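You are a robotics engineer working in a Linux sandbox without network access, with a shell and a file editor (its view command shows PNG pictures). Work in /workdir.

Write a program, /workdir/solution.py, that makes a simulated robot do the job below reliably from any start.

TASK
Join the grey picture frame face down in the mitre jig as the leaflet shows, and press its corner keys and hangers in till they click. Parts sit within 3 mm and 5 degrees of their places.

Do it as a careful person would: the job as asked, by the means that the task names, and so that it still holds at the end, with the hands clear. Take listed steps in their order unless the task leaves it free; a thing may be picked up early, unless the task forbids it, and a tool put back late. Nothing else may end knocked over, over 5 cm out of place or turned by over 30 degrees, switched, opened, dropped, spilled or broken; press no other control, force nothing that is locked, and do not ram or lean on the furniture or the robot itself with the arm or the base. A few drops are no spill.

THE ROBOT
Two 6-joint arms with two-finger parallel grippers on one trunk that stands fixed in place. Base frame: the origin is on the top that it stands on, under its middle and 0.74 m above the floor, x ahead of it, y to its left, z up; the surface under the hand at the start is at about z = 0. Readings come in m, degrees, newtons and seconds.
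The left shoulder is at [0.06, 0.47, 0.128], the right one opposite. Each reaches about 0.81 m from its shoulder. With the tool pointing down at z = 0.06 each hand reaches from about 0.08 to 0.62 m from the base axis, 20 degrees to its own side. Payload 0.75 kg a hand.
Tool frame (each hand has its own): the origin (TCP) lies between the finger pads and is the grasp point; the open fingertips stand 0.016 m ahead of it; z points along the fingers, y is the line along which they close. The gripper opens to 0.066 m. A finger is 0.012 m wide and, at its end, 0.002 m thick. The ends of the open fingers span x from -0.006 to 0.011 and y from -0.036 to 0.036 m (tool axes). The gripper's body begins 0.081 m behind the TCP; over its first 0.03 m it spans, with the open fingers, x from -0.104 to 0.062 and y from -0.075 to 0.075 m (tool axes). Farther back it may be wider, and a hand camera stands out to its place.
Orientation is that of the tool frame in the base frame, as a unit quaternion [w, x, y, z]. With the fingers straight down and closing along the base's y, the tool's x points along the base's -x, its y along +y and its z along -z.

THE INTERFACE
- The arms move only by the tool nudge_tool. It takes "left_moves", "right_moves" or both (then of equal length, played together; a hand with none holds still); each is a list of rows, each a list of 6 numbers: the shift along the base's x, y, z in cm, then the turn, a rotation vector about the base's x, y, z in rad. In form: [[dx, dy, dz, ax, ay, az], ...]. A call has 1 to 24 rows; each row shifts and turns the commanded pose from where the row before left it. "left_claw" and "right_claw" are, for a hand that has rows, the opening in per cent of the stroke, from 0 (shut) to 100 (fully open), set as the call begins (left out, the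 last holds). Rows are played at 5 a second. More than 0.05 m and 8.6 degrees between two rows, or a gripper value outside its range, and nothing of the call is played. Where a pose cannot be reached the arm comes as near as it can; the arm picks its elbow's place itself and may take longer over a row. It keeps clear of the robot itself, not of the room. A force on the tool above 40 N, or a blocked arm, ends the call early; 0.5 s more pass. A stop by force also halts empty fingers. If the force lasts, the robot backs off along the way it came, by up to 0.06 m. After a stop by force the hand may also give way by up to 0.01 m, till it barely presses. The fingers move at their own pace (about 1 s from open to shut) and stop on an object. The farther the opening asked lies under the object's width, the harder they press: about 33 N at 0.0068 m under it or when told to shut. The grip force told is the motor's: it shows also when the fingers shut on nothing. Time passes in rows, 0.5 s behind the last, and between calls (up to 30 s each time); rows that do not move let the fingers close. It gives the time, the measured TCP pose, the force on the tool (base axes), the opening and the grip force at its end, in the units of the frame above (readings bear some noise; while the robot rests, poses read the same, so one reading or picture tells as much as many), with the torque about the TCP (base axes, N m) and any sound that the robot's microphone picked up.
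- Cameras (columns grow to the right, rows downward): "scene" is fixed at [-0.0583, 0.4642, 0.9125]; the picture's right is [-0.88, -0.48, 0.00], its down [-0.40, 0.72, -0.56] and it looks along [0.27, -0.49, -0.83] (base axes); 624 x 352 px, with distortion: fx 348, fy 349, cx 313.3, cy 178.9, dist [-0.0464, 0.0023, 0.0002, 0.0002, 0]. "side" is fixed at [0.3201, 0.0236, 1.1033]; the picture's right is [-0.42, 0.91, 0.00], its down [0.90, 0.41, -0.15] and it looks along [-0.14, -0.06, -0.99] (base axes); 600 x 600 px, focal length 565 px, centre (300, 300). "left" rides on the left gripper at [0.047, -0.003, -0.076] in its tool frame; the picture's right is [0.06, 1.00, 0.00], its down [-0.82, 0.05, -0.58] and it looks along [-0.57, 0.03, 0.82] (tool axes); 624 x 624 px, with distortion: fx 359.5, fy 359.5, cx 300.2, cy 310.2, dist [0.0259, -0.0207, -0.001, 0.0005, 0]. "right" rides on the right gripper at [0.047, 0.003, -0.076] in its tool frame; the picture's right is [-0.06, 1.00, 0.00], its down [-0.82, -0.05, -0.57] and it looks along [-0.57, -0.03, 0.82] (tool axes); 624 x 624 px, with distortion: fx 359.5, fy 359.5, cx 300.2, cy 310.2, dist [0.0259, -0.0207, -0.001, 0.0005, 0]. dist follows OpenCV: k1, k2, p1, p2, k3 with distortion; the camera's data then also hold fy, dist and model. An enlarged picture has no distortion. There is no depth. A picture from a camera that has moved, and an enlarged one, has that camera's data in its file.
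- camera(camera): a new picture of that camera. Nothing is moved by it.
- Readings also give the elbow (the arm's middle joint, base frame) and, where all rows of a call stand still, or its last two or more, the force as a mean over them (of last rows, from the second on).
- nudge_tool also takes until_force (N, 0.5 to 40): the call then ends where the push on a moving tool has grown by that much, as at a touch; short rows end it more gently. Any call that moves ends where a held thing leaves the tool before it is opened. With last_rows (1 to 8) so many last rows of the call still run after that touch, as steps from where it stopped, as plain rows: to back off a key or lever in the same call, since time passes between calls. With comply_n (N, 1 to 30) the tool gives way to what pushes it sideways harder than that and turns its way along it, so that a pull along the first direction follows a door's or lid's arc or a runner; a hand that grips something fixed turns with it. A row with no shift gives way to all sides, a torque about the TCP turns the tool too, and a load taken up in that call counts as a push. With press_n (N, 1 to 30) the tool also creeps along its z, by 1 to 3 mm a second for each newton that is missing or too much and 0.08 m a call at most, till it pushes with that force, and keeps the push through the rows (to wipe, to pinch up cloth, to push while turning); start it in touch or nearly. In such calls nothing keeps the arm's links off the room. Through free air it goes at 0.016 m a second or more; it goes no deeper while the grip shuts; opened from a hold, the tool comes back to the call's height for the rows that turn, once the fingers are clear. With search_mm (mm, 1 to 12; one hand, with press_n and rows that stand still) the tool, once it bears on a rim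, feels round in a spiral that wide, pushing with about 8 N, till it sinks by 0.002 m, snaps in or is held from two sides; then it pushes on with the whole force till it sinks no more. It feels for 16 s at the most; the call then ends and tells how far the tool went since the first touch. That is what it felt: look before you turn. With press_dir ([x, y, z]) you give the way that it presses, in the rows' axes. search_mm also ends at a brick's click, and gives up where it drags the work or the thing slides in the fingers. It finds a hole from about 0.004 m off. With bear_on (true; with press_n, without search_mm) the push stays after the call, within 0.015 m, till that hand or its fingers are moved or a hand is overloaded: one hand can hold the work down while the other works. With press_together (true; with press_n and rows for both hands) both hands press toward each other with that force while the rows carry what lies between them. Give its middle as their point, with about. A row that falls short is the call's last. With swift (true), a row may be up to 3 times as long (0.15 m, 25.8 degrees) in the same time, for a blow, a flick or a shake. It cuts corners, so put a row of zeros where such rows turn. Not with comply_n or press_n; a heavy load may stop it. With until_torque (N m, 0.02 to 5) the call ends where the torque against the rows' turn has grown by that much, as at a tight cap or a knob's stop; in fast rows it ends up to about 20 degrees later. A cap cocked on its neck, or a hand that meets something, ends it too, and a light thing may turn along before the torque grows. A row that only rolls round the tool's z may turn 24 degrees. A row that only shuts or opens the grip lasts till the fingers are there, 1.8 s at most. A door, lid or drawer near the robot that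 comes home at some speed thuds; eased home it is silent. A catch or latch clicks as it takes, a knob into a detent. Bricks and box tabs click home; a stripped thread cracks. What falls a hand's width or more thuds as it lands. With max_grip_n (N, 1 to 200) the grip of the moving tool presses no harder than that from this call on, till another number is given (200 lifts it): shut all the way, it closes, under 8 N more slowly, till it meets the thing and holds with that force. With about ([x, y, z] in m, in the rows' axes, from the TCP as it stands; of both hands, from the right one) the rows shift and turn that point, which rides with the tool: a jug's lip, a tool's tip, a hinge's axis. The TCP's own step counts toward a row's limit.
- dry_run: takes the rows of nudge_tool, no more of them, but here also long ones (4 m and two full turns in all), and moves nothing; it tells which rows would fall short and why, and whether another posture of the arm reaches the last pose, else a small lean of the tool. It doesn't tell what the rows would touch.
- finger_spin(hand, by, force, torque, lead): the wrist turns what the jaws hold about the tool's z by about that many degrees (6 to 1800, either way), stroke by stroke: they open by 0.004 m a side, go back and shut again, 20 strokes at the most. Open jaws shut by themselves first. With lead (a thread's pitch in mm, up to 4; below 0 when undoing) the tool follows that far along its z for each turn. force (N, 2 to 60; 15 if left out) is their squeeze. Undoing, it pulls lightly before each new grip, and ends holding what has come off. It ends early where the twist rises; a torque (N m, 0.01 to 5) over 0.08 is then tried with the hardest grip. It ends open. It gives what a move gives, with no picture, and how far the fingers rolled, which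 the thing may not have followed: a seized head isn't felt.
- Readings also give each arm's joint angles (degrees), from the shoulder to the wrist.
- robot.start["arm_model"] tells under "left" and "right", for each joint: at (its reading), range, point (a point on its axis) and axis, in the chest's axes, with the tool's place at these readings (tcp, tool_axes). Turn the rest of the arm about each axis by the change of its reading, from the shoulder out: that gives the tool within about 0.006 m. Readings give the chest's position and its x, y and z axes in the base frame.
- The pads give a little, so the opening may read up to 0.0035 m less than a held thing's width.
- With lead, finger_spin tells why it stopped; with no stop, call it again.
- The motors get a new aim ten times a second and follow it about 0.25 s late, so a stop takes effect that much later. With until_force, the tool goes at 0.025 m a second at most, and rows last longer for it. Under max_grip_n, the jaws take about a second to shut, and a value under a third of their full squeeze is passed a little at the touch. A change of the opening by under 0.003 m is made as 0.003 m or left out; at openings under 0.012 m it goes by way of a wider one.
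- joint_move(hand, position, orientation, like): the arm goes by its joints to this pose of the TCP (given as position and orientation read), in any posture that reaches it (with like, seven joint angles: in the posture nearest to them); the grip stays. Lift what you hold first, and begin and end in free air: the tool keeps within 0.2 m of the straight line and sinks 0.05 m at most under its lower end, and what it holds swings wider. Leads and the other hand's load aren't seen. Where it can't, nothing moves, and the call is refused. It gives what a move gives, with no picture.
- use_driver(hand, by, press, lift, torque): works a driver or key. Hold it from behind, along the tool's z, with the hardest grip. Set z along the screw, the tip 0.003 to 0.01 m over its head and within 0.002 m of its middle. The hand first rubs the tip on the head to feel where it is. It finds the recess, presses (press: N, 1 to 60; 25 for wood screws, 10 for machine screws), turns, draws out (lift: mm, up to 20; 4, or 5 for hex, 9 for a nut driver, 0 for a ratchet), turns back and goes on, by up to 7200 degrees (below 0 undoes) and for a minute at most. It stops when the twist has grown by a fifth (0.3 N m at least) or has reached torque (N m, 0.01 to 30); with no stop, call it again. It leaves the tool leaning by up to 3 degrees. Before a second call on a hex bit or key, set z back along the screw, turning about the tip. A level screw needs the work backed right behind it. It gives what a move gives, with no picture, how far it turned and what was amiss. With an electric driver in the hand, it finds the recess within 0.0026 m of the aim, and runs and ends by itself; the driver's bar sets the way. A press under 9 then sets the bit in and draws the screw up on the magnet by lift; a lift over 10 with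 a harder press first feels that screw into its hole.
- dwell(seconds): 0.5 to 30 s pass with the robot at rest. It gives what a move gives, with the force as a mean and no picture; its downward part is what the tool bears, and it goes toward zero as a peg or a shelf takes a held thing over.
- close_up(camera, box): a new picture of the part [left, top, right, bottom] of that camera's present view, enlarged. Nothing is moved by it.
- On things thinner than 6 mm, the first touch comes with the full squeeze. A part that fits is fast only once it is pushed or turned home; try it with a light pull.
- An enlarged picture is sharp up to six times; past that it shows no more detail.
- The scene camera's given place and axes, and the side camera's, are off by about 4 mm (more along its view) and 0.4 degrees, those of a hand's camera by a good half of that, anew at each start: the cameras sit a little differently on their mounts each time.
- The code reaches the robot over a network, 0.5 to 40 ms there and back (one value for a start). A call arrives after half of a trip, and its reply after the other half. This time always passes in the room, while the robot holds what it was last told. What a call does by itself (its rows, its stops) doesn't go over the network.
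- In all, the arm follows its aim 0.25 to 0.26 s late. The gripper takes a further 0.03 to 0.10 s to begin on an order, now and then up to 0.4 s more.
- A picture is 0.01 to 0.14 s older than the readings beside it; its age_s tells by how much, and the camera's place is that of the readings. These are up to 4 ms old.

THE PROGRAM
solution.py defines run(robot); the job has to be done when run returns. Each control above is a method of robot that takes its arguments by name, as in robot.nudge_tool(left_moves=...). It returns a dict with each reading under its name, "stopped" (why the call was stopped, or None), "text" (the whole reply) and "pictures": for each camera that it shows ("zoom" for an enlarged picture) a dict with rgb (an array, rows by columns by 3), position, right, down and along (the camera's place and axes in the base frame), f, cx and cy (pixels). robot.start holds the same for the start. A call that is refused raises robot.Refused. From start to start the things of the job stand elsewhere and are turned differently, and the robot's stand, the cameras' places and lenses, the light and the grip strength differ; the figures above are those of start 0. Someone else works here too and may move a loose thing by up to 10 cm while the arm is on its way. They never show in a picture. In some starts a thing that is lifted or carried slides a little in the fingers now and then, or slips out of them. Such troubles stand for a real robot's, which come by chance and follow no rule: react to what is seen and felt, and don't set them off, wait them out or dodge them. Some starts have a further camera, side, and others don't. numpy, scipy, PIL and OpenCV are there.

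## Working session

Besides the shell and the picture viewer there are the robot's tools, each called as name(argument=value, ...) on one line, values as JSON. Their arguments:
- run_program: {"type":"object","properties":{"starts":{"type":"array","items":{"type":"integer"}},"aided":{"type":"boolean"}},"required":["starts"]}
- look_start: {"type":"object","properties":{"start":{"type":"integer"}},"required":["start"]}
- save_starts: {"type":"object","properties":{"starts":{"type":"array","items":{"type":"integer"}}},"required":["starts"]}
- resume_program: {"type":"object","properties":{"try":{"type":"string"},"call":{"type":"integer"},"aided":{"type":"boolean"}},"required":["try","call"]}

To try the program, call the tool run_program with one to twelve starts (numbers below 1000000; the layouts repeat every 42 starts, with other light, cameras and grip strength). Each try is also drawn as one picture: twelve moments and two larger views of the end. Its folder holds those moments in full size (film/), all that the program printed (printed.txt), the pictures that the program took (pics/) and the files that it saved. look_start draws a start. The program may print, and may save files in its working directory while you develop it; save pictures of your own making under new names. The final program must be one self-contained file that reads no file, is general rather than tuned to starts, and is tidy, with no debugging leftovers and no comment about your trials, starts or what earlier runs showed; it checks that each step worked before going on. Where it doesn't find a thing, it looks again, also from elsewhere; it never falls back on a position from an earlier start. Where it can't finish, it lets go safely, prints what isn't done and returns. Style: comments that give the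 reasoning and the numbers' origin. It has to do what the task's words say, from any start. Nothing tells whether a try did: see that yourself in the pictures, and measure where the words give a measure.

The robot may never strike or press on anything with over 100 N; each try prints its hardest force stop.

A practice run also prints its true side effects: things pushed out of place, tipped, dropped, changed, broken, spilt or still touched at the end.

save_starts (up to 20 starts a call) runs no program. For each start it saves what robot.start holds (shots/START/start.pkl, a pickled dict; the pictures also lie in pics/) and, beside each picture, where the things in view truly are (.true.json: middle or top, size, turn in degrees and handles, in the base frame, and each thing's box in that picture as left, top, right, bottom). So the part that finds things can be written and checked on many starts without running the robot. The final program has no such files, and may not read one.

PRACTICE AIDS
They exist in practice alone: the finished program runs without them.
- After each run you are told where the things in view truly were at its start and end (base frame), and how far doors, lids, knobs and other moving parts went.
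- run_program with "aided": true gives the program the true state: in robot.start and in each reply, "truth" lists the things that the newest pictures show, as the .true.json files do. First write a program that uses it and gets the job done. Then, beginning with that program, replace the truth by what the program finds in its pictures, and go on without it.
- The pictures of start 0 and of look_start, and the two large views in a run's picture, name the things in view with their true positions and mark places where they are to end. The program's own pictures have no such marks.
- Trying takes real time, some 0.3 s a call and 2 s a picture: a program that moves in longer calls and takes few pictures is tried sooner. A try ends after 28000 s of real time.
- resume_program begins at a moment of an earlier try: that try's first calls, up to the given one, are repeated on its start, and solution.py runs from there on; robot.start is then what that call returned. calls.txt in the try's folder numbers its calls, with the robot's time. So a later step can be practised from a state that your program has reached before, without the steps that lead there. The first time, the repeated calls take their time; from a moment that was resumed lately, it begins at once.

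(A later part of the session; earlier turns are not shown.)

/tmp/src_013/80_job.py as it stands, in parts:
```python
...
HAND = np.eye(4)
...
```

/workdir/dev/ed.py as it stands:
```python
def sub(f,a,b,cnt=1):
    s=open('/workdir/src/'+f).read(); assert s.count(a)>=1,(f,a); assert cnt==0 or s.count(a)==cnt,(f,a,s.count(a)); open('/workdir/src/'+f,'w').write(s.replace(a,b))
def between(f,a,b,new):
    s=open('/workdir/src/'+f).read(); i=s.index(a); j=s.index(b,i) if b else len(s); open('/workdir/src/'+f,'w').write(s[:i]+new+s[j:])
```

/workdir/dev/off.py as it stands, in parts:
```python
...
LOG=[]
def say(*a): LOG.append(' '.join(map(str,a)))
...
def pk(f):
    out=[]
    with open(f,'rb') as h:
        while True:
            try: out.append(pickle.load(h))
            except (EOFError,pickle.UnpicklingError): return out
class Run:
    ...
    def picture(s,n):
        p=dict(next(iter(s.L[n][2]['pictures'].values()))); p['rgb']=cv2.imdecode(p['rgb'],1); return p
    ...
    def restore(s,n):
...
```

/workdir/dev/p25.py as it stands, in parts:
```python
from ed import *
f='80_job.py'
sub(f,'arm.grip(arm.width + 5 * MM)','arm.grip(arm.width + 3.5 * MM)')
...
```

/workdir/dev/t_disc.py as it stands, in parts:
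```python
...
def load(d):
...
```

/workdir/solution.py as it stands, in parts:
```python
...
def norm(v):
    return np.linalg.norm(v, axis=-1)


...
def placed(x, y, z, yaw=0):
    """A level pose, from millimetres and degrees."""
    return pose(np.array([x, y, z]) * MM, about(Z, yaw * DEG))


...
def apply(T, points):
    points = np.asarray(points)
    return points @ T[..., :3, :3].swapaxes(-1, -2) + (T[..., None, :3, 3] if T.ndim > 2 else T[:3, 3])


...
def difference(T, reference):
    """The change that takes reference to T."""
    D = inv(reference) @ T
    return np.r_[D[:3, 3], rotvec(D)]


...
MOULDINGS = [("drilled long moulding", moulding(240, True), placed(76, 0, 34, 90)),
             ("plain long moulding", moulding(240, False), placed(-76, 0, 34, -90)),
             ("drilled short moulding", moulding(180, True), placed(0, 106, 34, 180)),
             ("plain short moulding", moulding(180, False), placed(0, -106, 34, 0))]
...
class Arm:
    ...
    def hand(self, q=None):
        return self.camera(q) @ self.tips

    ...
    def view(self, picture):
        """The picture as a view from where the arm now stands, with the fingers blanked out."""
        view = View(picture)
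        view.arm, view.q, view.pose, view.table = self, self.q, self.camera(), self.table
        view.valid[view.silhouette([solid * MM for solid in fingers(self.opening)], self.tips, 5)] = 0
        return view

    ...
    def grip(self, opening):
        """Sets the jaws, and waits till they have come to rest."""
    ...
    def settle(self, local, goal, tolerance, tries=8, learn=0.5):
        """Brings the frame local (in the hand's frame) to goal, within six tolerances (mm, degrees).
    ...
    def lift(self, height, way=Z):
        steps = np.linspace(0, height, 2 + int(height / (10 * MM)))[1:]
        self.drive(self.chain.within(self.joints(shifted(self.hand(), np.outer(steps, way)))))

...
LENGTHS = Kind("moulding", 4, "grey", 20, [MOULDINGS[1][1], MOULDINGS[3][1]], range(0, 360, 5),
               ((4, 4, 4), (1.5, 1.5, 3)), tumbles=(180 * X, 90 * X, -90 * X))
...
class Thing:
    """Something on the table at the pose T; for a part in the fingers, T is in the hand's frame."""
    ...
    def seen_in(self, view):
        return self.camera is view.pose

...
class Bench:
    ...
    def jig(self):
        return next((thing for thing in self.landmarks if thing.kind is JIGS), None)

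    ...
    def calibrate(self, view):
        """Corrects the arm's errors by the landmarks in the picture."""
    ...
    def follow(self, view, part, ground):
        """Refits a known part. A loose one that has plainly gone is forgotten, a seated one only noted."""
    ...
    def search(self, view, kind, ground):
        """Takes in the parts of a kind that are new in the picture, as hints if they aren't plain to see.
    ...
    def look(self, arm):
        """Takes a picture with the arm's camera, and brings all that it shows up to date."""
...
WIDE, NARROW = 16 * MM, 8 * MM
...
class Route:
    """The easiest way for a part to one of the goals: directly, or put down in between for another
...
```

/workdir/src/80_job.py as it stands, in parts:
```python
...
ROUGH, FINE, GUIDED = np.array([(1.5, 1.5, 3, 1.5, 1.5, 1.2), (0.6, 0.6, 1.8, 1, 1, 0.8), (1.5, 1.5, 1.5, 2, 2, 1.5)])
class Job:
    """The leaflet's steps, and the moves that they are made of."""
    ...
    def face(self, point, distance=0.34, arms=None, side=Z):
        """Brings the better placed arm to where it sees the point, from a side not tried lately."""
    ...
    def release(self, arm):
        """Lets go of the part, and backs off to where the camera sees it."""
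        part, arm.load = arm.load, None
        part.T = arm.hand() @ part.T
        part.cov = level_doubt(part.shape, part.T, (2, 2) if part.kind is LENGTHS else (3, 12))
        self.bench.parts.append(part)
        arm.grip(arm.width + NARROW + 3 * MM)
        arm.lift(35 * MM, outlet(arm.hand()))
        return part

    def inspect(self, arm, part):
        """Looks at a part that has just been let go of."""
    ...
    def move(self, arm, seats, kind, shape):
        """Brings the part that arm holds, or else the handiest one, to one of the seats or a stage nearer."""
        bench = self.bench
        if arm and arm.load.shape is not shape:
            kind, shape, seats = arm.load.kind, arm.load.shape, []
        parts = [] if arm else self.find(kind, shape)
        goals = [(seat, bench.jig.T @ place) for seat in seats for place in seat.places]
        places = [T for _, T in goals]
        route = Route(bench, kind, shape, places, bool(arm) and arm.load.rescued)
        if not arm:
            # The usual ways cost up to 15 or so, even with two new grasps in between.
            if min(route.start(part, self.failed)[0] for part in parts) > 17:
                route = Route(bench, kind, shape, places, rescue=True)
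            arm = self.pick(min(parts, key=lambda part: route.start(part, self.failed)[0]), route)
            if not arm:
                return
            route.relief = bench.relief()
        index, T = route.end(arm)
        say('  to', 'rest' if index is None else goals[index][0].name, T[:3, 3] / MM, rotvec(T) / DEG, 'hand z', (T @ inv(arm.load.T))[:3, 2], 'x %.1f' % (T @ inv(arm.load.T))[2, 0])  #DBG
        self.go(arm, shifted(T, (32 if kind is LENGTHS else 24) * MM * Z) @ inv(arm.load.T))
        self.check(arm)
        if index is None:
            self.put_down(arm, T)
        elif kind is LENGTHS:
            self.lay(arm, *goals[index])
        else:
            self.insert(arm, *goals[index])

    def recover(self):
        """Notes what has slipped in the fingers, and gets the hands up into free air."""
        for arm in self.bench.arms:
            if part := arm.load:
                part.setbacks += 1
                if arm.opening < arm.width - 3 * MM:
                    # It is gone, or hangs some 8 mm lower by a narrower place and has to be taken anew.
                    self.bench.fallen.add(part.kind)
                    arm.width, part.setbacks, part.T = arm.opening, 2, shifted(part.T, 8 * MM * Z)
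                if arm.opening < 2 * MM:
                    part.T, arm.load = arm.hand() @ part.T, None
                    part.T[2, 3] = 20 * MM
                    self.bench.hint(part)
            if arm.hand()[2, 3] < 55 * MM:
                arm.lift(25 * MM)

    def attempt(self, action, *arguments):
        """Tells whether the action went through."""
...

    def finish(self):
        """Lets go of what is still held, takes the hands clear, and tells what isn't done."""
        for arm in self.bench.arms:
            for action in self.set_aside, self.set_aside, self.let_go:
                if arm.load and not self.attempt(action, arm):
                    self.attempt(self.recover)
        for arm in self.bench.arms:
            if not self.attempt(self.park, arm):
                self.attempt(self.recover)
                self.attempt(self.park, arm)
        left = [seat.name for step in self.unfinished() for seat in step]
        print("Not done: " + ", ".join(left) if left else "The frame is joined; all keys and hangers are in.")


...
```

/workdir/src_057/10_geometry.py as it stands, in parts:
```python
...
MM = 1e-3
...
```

View /workdir/dev/m.png

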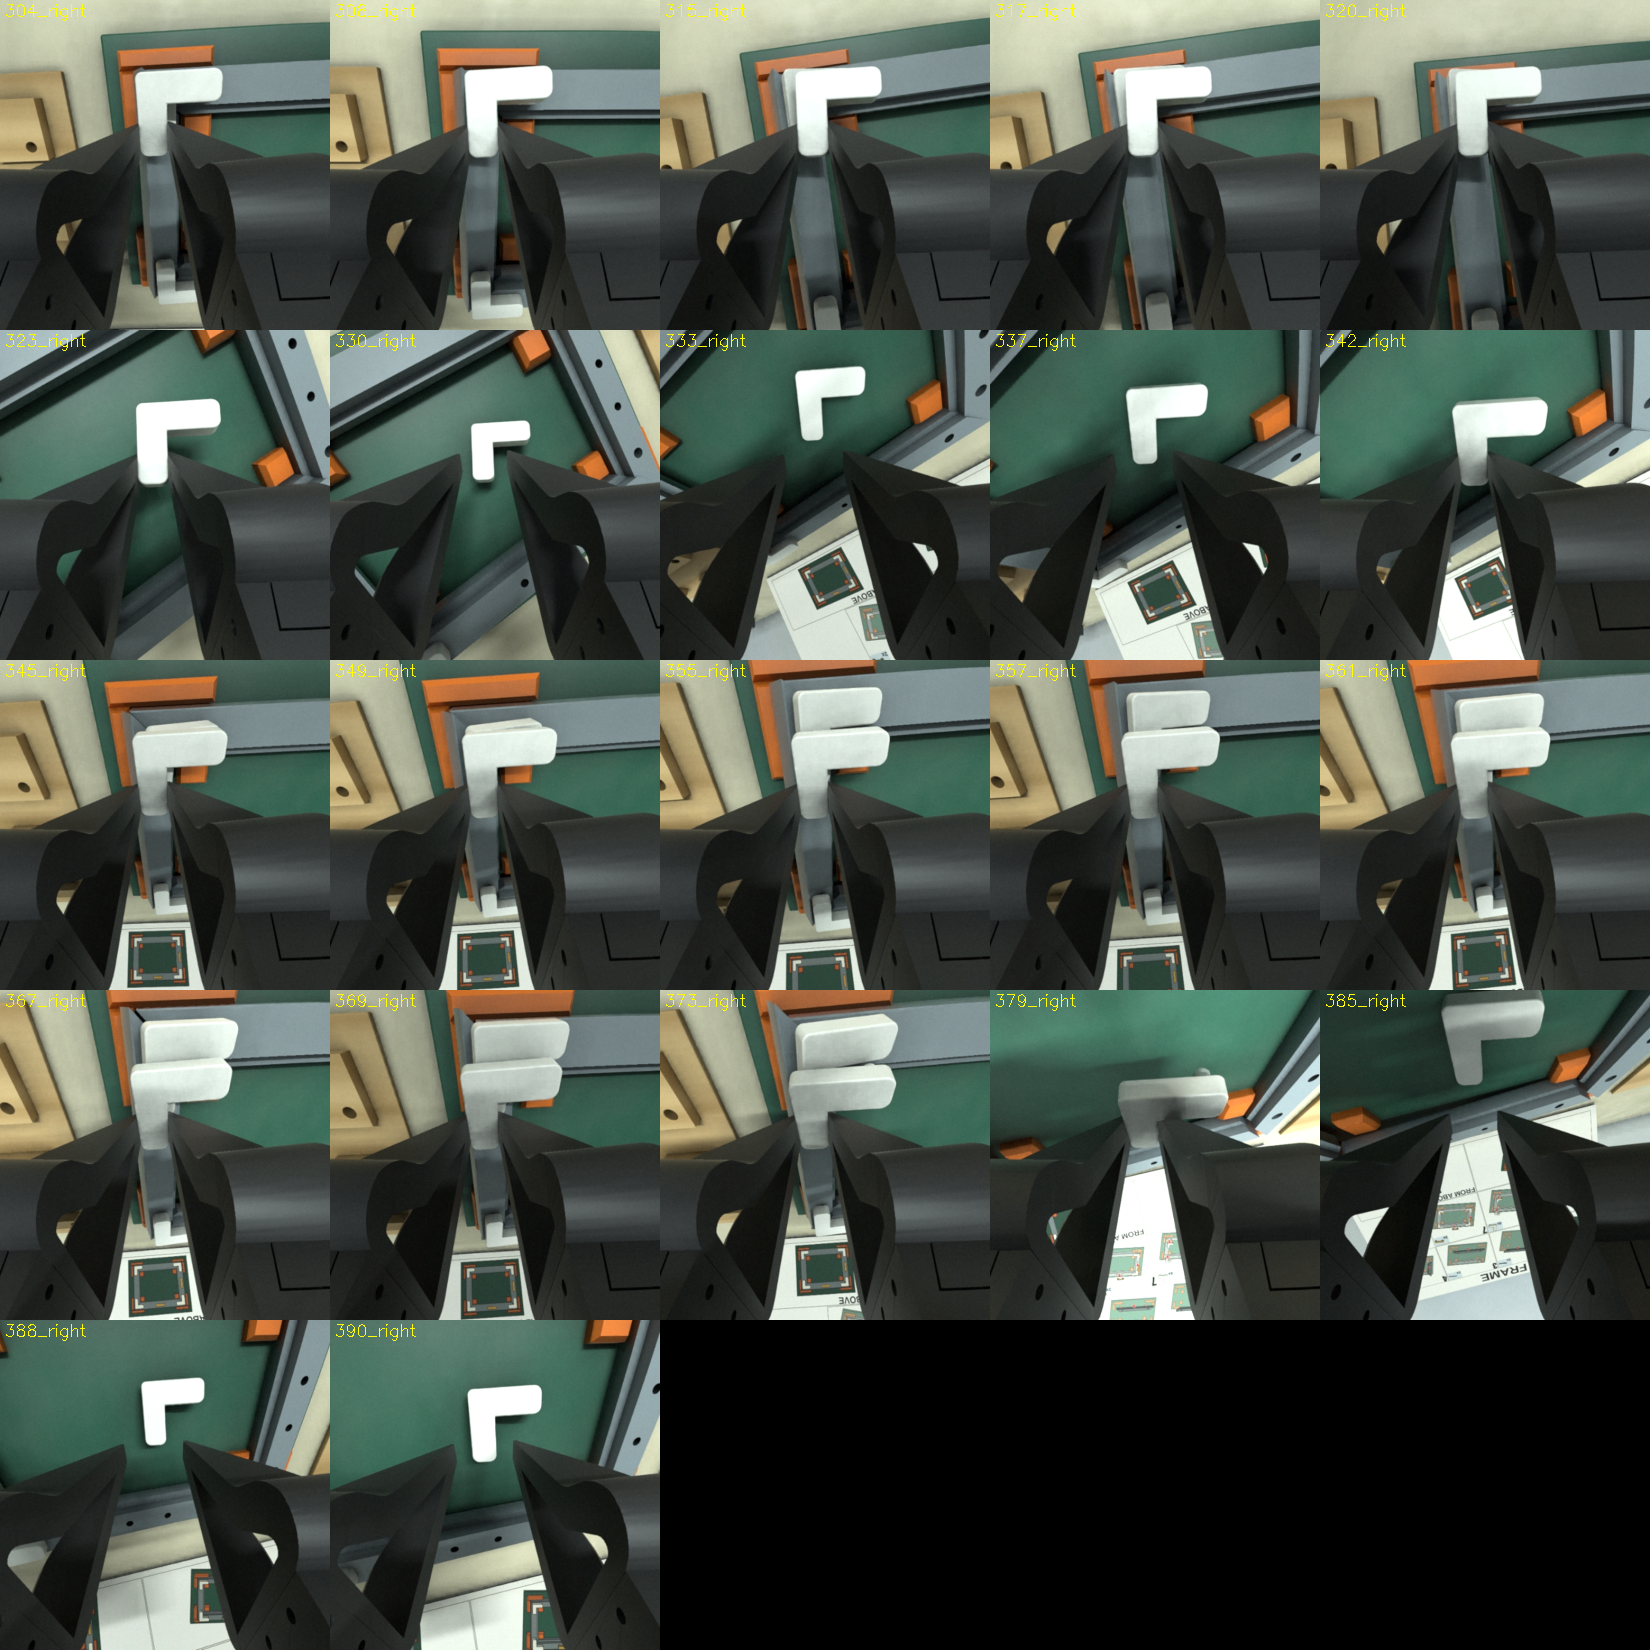

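View /workdir/dev/m2.png

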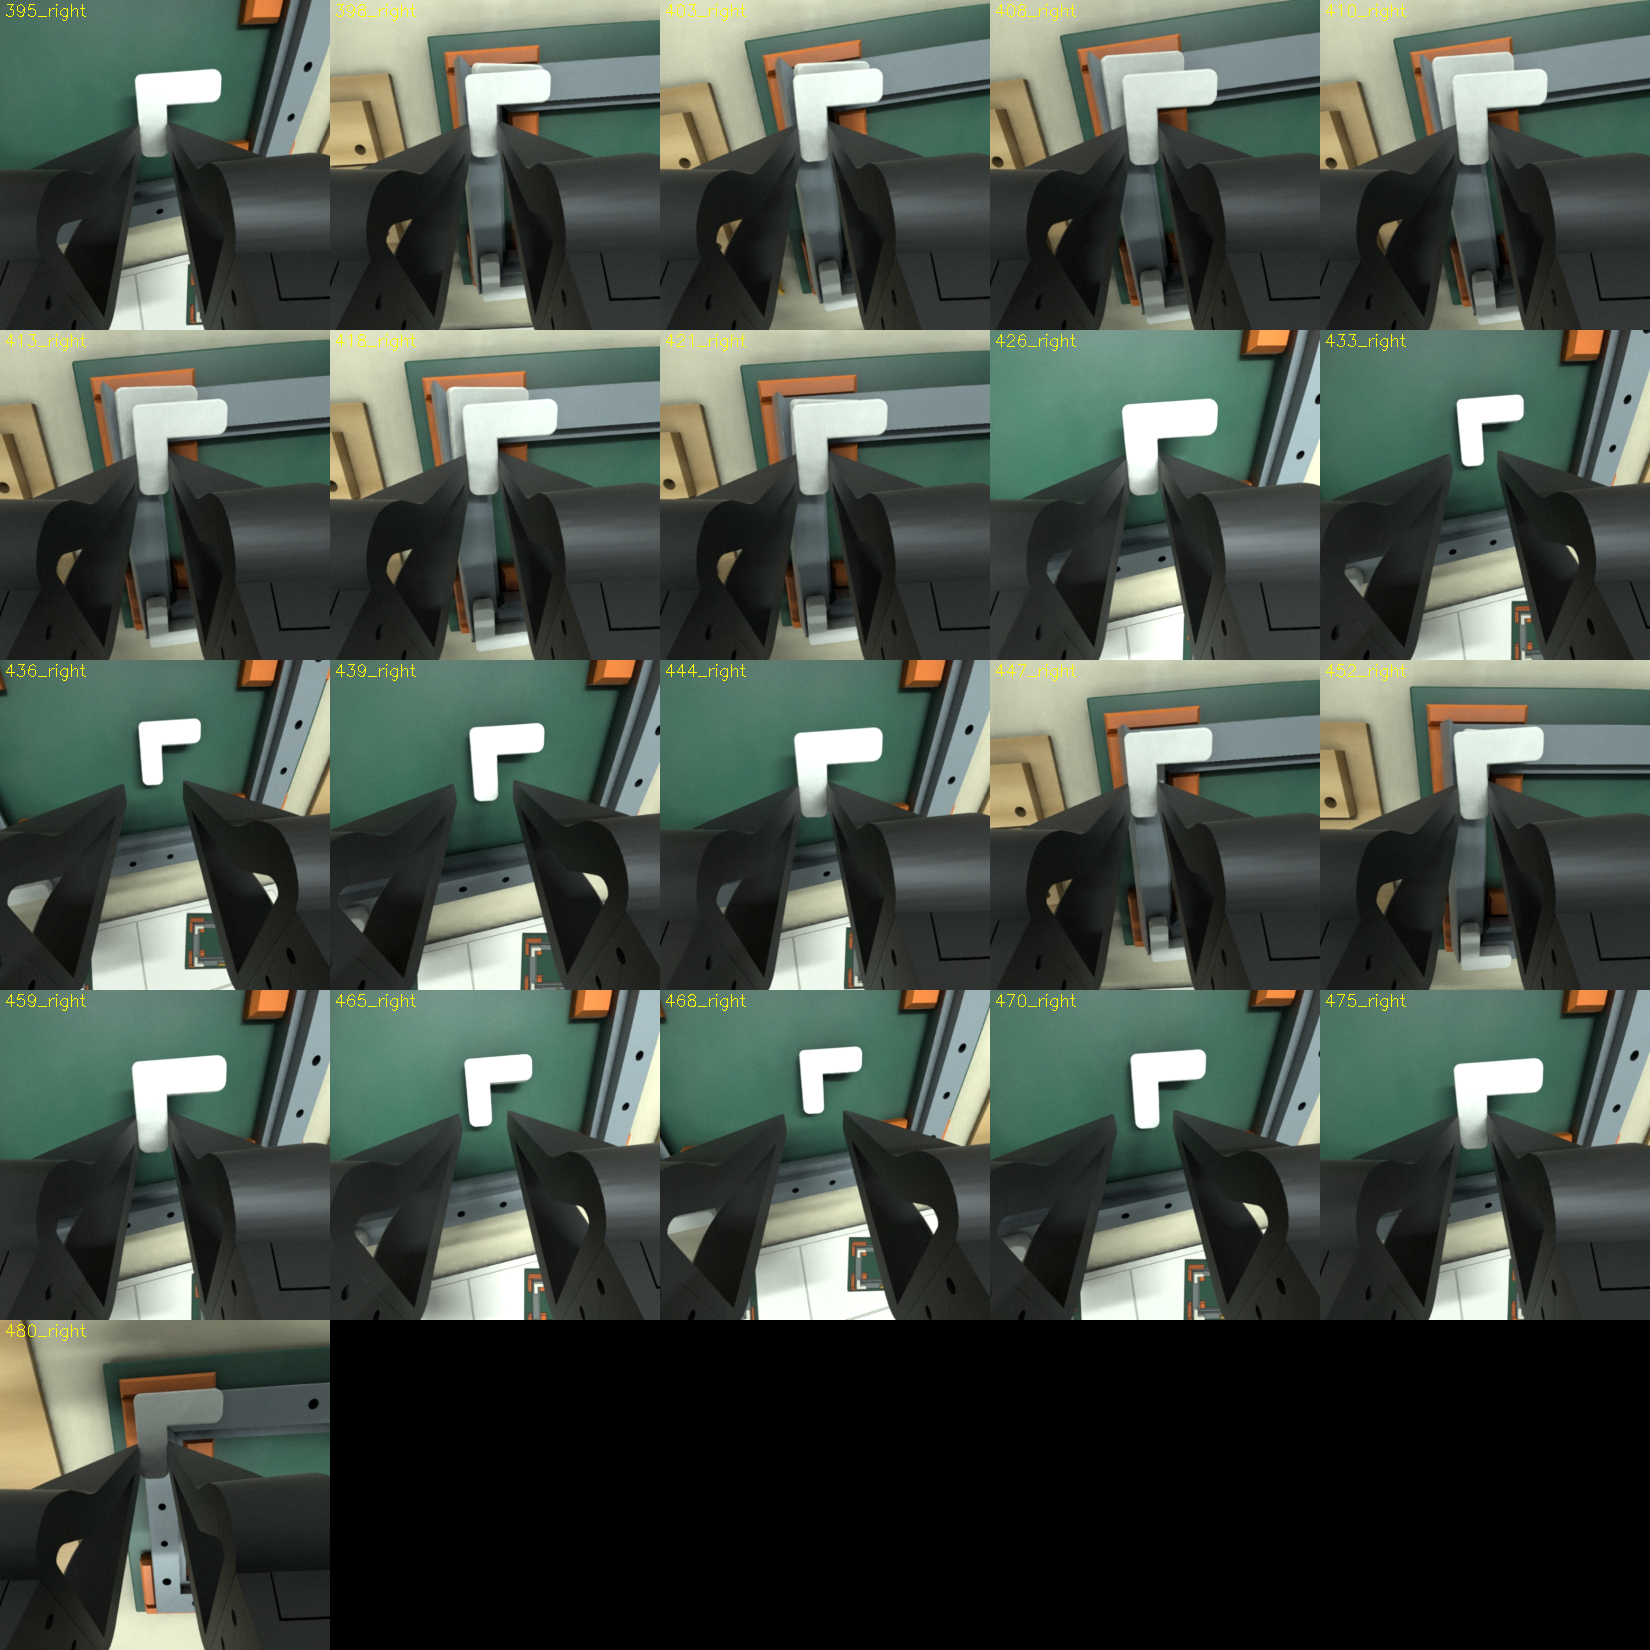

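```bash
cd /workdir; python - <<'E'
import glob,cv2,numpy as np
d='/workdir/runs/058_start131/pics/'
fs=[f for f in sorted(glob.glob(d+'*.png')) if 490<=int(f.split('/')[-1][:3])<=790]
ims=[]
for f in fs:
    im=cv2.resize(np.clip(cv2.imread(f)*1.3,0,255).astype('u1'),(200,200),interpolation=cv2.INTER_AREA); cv2.putText(im,f.split('/')[-1][:5],(4,14),0,0.5,(0,255,255),1); ims.append(im)
while len(ims)%10: ims.append(ims[0]*0)
cv2.imwrite('dev/m.png',np.vstack([np.hstack(ims[i:i+10]) for i in range(0,len(ims),10)]))
cv2.imwrite('dev/m2.png',np.hstack([cv2.resize(cv2.imread(d+n+'_right.png')[40:360,150:470],None,fx=2,fy=2,interpolation=cv2.INTER_CUBIC) for n in ('225','229')]))
E
```

```text
(no output)
```

View /workdir/dev/m.png

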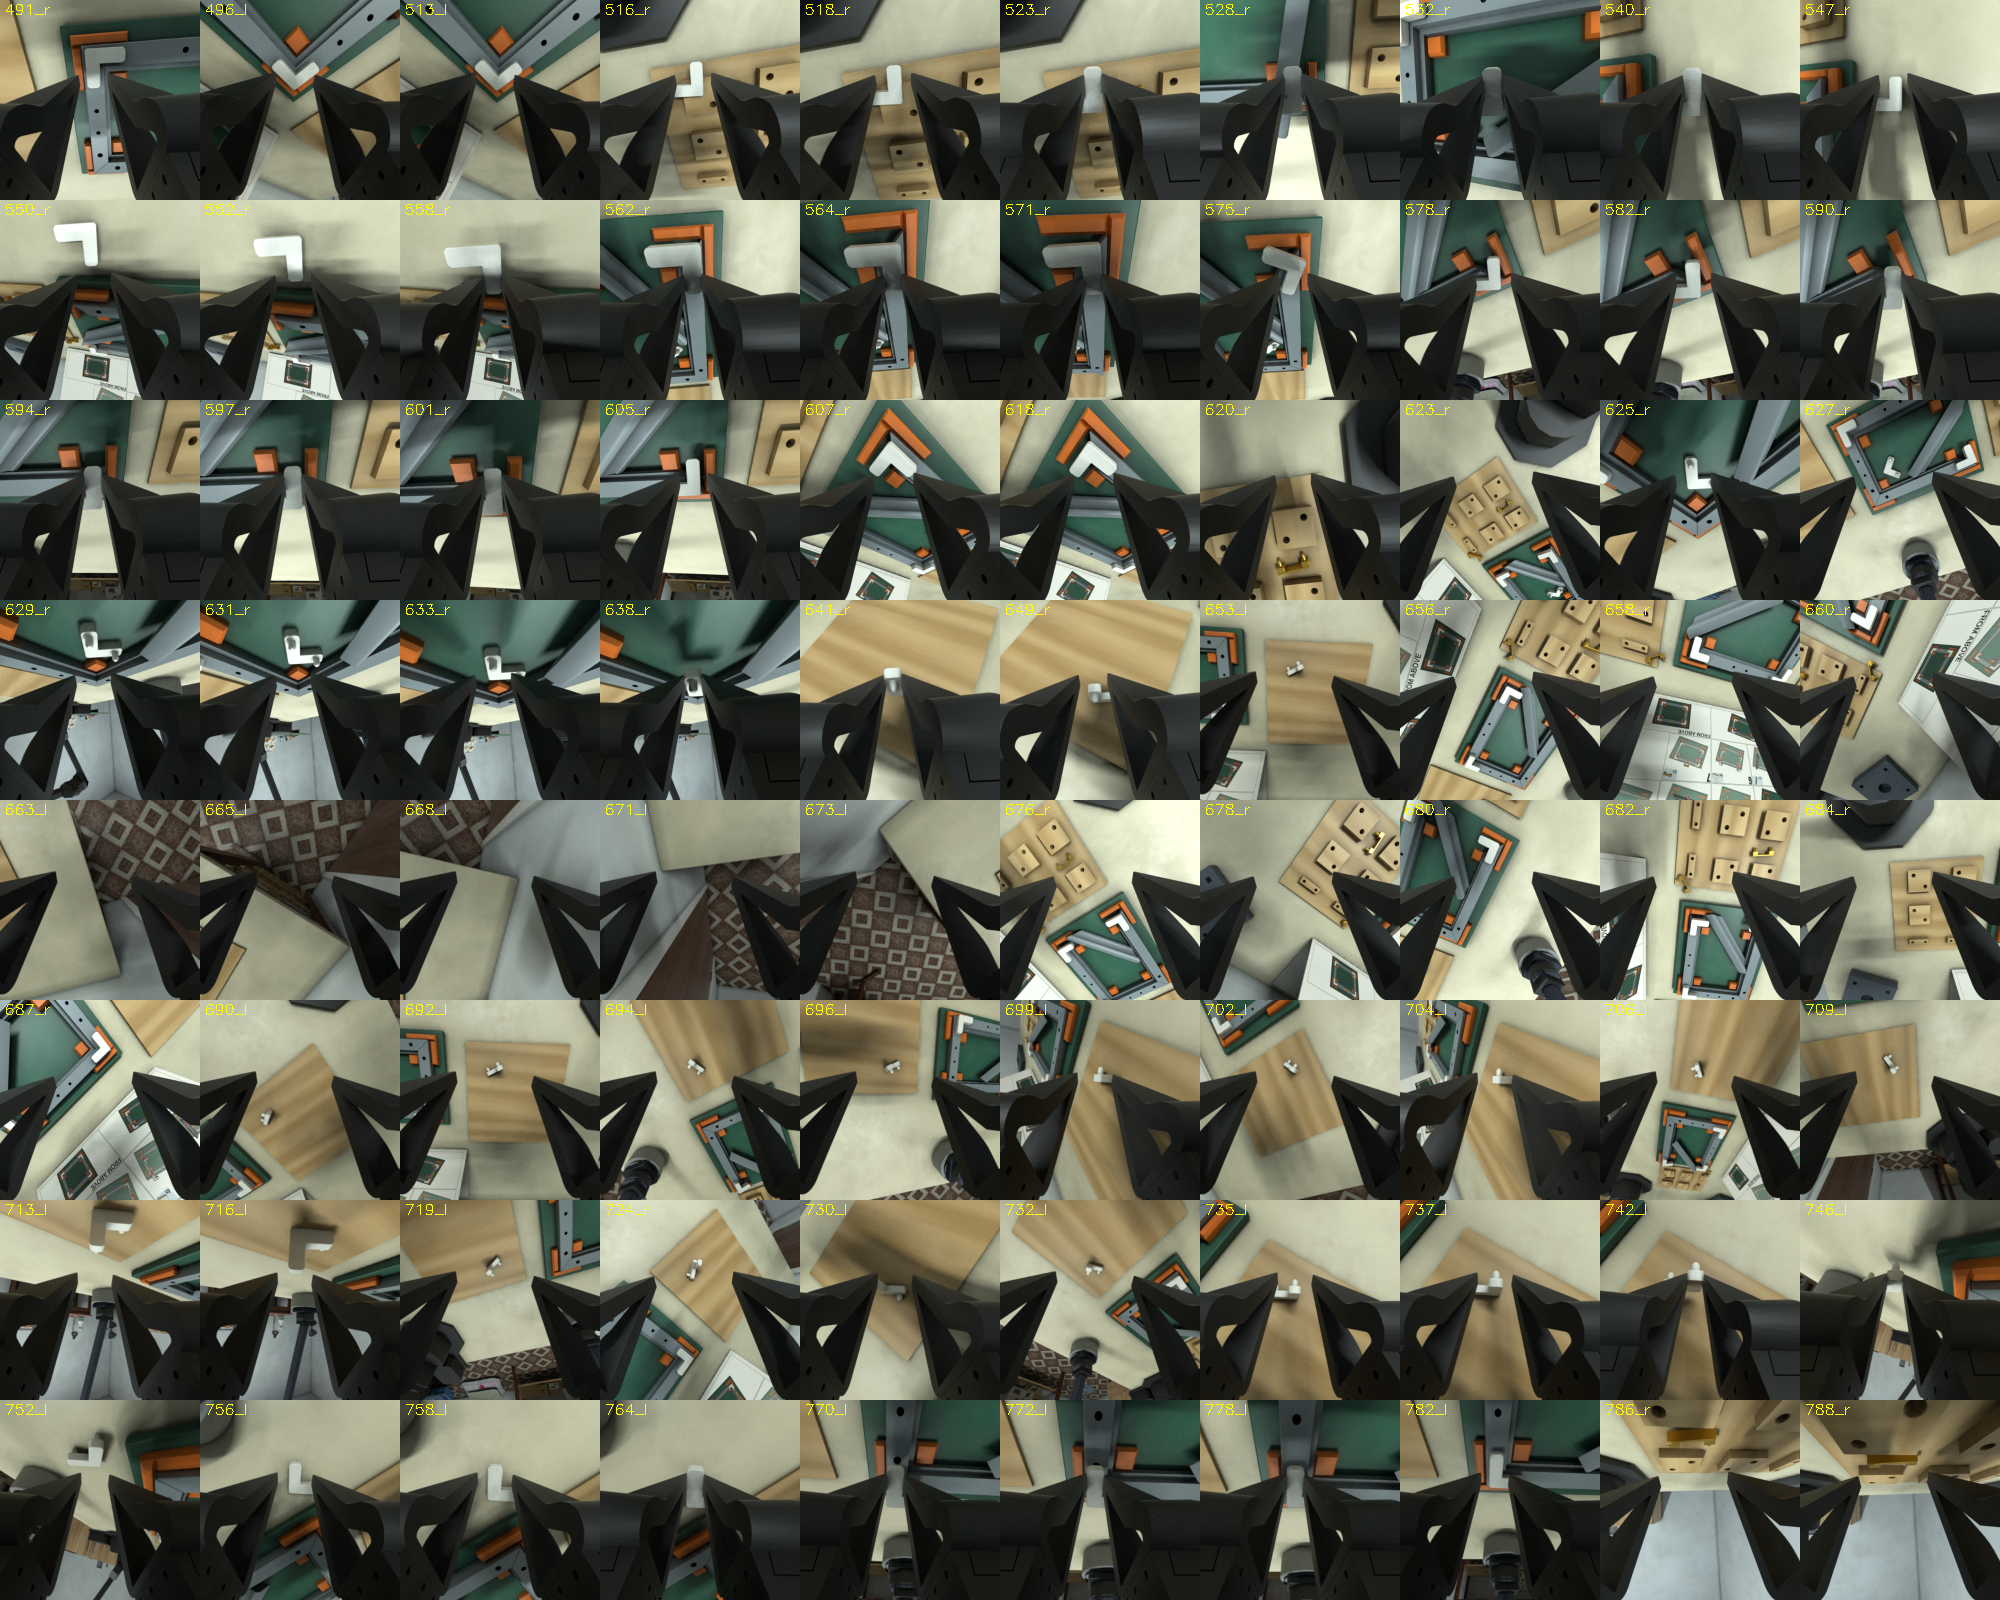

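View /workdir/dev/m2.png

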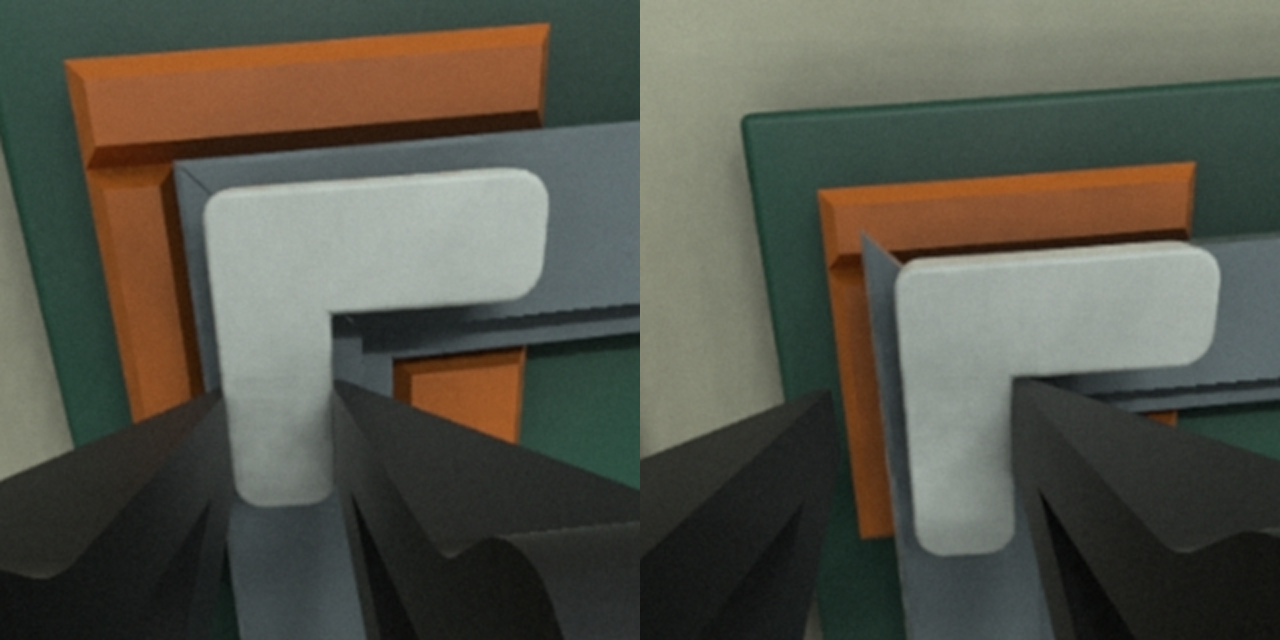

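```bash
cd /workdir/dev; cat > t12.py <<'E'
import glob,re,numpy as np,collections
sc=[]
for f in sorted(glob.glob('/workdir/runs/04[0-8]_*/say.txt')):
    seq=[]
    for l in open(f):
        m=re.match(r'\s+track moulding A \[(.*?)\] ([-\d.]+)/([-\d.]+)/([-\d.]+)',l)
        if m: sc.append((float(m[2]),float(m[4]),f.split('/')[-2]))
a=np.array([s[:2] for s in sc]); big=a[a[:,1]>0.5]
print(len(a),len(big),'score<0.3',(big[:,0]<0.3).sum(),'<0.5',(big[:,0]<=0.5).sum(), 'share>.8',(a[:,1]>.8).sum(),((a[:,1]>.8)&(a[:,0]<=.5)).sum())
print(collections.Counter(s[2] for s in sc if s[1]>.5 and s[0]<.3))
E
python t12.py; cat > t13.py <<'E'
from off import *
out=[]
for d in sorted(glob.glob('/workdir/runs/048_*')):
    L=pk(d+'/log.pkl'); last={}
    for name,kw,rep in L:
        for s in 'left','right':
            if s+'_position' in rep:
                p=np.array(rep[s+'_position']); w,*ax=rep[s+'_orientation']; R=Rotation.from_quat([*ax,w]).as_matrix()
                if s in last and kw.get(s+'_claw',0)>0 and last[s][2]>10 and not np.any(np.abs(kw[s+'_moves'])>1e-6): out.append((p-last[s][0])@R/MM)
                last[s]=p,R,rep[s+'_finger_force']
out=np.abs(out); print(len(out)); print(np.sort(out[:,1])[-12:],np.sort(out[:,0])[-8:],np.sort(out[:,2])[-8:])
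E
python t13.py
```

```text
655 113 score<0.3 0 <0.5 1 share>.8 3 0
Counter()
75
[0.4 0.4 0.5 0.6 0.6 0.7 0.7 1.1 1.2 1.3 1.5 1.8] [0.6 0.6 0.6 0.6 0.8 0.9 1.8 3.7] [1.0 1.5 1.8 1.8 2.4 2.6 2.6 3.1]
```

```bash
cd /workdir/dev; cat > p26.py <<'E'
from ed import *
f='80_job.py'
sub(f,'''        part, arm.load = arm.load, None
        part.T = arm.hand() @ part.T
        part.cov''','''        part, arm.load, hand = arm.load, None, arm.hand()
        part.T = hand @ part.T
        part.cov''')
sub(f,'''        arm.grip(arm.width + NARROW + 3 * MM)
        arm.lift(35 * MM''','''        arm.grip(arm.width + NARROW + 3 * MM)
        # A hand that was pushing sideways springs over as it opens, and its finger would rub the part up with it.
        if abs(difference(hand, arm.hand())[1]) > 3 * MM:
            arm.settle(HAND, hand, ROUGH * [2, 1, 2, 2, 2, 2], 3)
        arm.lift(35 * MM''')
sub(f,'''        route = Route(bench, kind, shape, places, bool(arm) and arm.load.rescued)
''','''        # A part that lies on a seat comes first: it is in any other's way, and may turn out to be started there.
        parts = [part for part in parts
                 if any(norm((part.middle - apply(T, shape.middle))[:2]) < 35 * MM for T in places)] or parts
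        route = Route(bench, kind, shape, places, bool(arm) and arm.load.rescued)
''')
sub(f,'''    def finish(self):
''','''    def review(self):
        """Looks over the mouldings once more, each twice at most: keys can stand in a corner that lacks one."""
        bench = self.bench
        laid = [part for part in bench.parts if part.kind is LENGTHS and part.anchor is not None]
        for part in laid:
            part.missed = True
        for part in 2 * laid:
            if part.missed:
                bench.look(self.face(part.middle, 0.3))
                say('  review', [p.missed for p in laid])  #DBG
        bench.parts = [part for part in bench.parts if not part.missed]

    def finish(self):
''')
sub(f,'''        for arm in self.bench.arms:
            if not self.attempt(self.park, arm):
''','''        self.attempt(self.review)
        for arm in self.bench.arms:
            if not self.attempt(self.park, arm):
''')
E
python p26.py; cat > t14.py <<'E'
from off import *
import sys,re
# a moulding that is believed to sit in a seat that is in truth empty: does any picture bear it out?
for name in sorted(glob.glob('/workdir/runs/054_start*'))[:6]:
    r=Run(name.split('/')[-1]); res=[]
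    for n in sorted(r.snaps):
        x=r.snaps[n]; seated=[d['shape'] for d in x['parts'] if d['anchor'] is not None]
        if len(seated)!=3 or x['load'] or len(res)>=5: continue
        b,arm=r.restore(n); _,shape,place=MOULDINGS[3]
        if any(norm(p.middle-apply(b.jig.T@place,shape.middle))<0.02 for p in b.parts): continue
        t=Thing(LENGTHS,shape,b.jig.T@place); t.anchor=place; t.missed=True; b.parts.append(t)
        v=arm.view(r.picture(n)); b.calibrate(v); LOG.clear(); b.follow(v,t,None)
        if LOG: res.append((n,re.search(r'\S+/\S+/\S+',LOG[-1])[0],t.missed))
    print(r.name,res)
E
timeout 100 python t14.py; cd ..; python build.py; awk 'length>120' solution.py | wc -l; diff dev/final_057.py solution.py; cp solution.py dev/final_059.py
```

```text
054_start1 []
054_start15 []
054_start22 [(316, '0.54/-0.00/0.25', False), (319, '0.39/-0.00/0.27', True), (321, '0.35/0.00/0.19', True)]
054_start29 []
054_start36 []
054_start8 [(402, '0.24/-0.00/0.30', True), (405, '0.42/-0.00/0.30', True)]
2116 lines
0
1866,1867c1866,1867
<         part, arm.load = arm.load, None
<         part.T = arm.hand() @ part.T
---
>         part, arm.load, hand = arm.load, None, arm.hand()
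>         part.T = hand @ part.T
1870a1871,1873
>         # A hand that was pushing sideways springs over as it opens, and its finger would rub the part up with it.
>         if abs(difference(hand, arm.hand())[1]) > 3 * MM:
>             arm.settle(HAND, hand, ROUGH * [2, 1, 2, 2, 2, 2], 3)
2006a2010,2012
>         # A part that lies on a seat comes first: it is in any other's way, and may turn out to be started there.
>         parts = [part for part in parts
>                  if any(norm((part.middle - apply(T, shape.middle))[:2]) < 35 * MM for T in places)] or parts
2080a2087,2097
>     def review(self):
>         """Looks over the mouldings once more, each twice at most: keys can stand in a corner that lacks one."""
>         bench = self.bench
>         laid = [part for part in bench.parts if part.kind is LENGTHS and part.anchor is not None]
>         for part in laid:
>             part.missed = True
>         for part in 2 * laid:
>             if part.missed:
>                 bench.look(self.face(part.middle, 0.3))
>         bench.parts = [part for part in bench.parts if not part.missed]
> 
2086a2104
>         self.attempt(self.review)
```

```bash
cd /workdir/dev; cat > t12.py <<'E'
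import glob,re,numpy as np
sc=[]
for f in sorted(glob.glob('/workdir/runs/04[0-8]_*/say.txt')+glob.glob('/workdir/runs/054_*/say.txt')):
    for l in open(f):
        m=re.match(r'\s+track moulding A \[(.*?)\] ([-\d.]+)/([-\d.]+)/([-\d.]+)',l)
        if m: sc.append([float(m[k]) for k in (2,3,4)])
a=np.array(sc); np.set_printoptions(precision=2,suppress=True)
for lo,hi in (.15,.3),(.3,.5),(.5,.7),(.7,1.1):
    b=a[(a[:,2]>=lo)&(a[:,2]<hi)]; print(lo,hi,len(b),'score',np.percentile(b[:,0],[0,2,10,50]),'match',np.percentile(b[:,1],[0,2,10,25,50]))
E
python t12.py; grep -n "def mask" -A16 ../src/30_vision.py; grep -n "class Fit" -A26 ../src/30_vision.py
```

```text
0.15 0.3 369 score [0.5  0.58 0.67 0.77] match [-0.06  0.    0.04  0.23  0.34]
0.3 0.5 241 score [0.54 0.61 0.66 0.77] match [0.01 0.13 0.2  0.28 0.39]
0.5 0.7 115 score [0.42 0.66 0.69 0.77] match [0.14 0.2  0.22 0.31 0.4 ]
0.7 1.1 37 score [0.61 0.62 0.67 0.8 ] match [0.32 0.35 0.38 0.45 0.56]
40:    def mask(self, colour):
41-        """From 0 to 1, how surely each pixel has the colour."""
42-        if colour not in self.masks:
43-            tones = cv2.GaussianBlur(self.tones, (0, 0), 0.8) - self.table
44-            least, most = np.float32(COLOURS[colour])
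45-            inside = (np.minimum(tones - least, most - tones) / np.float32([0.3, 0.03, 0.04])).min(2)
46-            self.masks[colour] = cv2.GaussianBlur(np.clip(inside + 0.5, 0, 1), (0, 0), 0.8)
47-        return self.masks[colour]
48-
49-    def project(self, points):
50-        """Pixels of points given in the camera's frame."""
51-        return np.clip(points[..., :2] / np.maximum(points[..., 2:], 1e-3) * self.f + self.centre, -2e4, 2e4)
52-
53-    def rays(self, pixels):
54-        flat = (np.asarray(pixels, float) - self.centre) / self.f
55-        return np.concatenate([flat, np.ones_like(flat[..., :1])], -1)
56-
123:class Fit:
124-    """A shape's pose in the camera's frame, its covariance, and how well it agrees with the picture.
125-
126-    A true fit scores 0.65 to 0.95, and one that has only some of its edges right about 0.5 or less."""
127-
128-    def __init__(self, T, cov, score=0.0, count=0):
129-        self.T, self.cov = T, cov
130-        self.score, self.count = score, count  # the share of the edge points that lie on an edge; their number
131-        self.match = self.share = 0.0  # how well the colour ends at the outline; the share of that in sight
132-        self.attempt = 0  # from which of several beginnings it came
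133-
134-    @property
135-    def quality(self):
136-        return self.score + self.match
137-
138-    @property
139-    def worth(self):
140-        """Of two good fits, this is greater for the one that explains more."""
141-        return (self.quality - 0.6) * self.count ** 0.25
142-
143-
144-def edge_motion(view, T, points, normals):
145-    """How many pixels each edge point moves along its normal for a small change of the pose T."""
146-    inside = apply(T, points)
147-    pull = np.c_[normals, -(normals * inside[:, :2]).sum(1) / inside[:, 2]] * view.f / inside[:, 2:]
148-    pull = pull @ T[:3, :3]
149-    return np.c_[pull, np.cross(points, pull)]
```

```bash
cd /workdir/dev; cat > p27.py <<'E'
from ed import *
between('80_job.py','    def review(self):','    def finish(self):','''    def review(self):
        """Looks over the mouldings once more, each twice at most: keys can stand in a corner that lacks one.

        The jig's own edges may pass for a moulding's, so the grey has to end at its outline too."""
        bench = self.bench
        unseen = [part for part in bench.parts if part.kind is LENGTHS and part.anchor is not None]
        for due in 2 * unseen:
            if due in unseen:
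                view = bench.look(self.face(due.middle, 0.3))
                unseen = [part for part in unseen if not (part.seen_in(view) and part.fit.match > 0.1)]
        bench.parts = [part for part in bench.parts if part not in unseen]

''')
E
python p27.py; cd ..; python build.py; awk 'length>120' solution.py | wc -l; cp solution.py dev/final_059.py; rm -rf src_059; cp -r src src_059
cd dev; cat > t15.py <<'E'
from off import *
# smoke test of review() and release() on a logged state, with the moves stubbed out
r=Run('054_start1'); n=max(r.snaps); b,arm=r.restore(n); j=Job.__new__(Job); j.bench=b; calls=[]
j.face=lambda p,d:(calls.append(p/MM),arm)[1]
print([p.anchor is not None for p in b.parts if p.kind is LENGTHS]); j.review(); print(len(calls),[p.anchor is not None for p in b.parts if p.kind is LENGTHS])
print(ROUGH*[2,1,2,2,2,2], difference(arm.hand(),arm.hand()@placed(0,4,0))[1])
E
python t15.py
```

```text
2117 lines
0
[True, True, True, False]
4 [True, False]
[3.0 1.5 6.0 3.0 3.0 2.4] -0.0040000000000000036
```

run_program(starts=[131,134,135,136,137,138,139,140,141,142,143])

```text
start 131: the simulator could not run this start; take another

start 134: the simulator could not run this start; take another

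start 135: the simulator could not run this start; take another

start 136: the simulator could not run this start; take another

start 137: the simulator could not run this start; take another

start 138: the simulator could not run this start; take another

start 139: the simulator could not run this start; take another

start 140: the simulator could not run this start; take another

start 141: the simulator could not run this start; take another

start 142: the simulator could not run this start; take another

start 143: the simulator could not run this start; take another
```

```bash
cd /workdir; python -c "import solution; print('imports', callable(solution.run))"; rm -rf __pycache__; df -h /workdir /tmp | cat; du -sh runs; ls runs | tail -8; free -g | head -2
```

```text
imports True
Filesystem      Size  Used Avail Use% Mounted on
/dev/vda        252G   13G   69G  16% /
/dev/vda        252G   13G   69G  16% /
10G	runs
057_start126
057_start127
058_start128
058_start129
058_start130
058_start131
058_start132
058_start133
               total        used        free      shared  buff/cache   available
Mem:               3           0           2           0           0           3
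```

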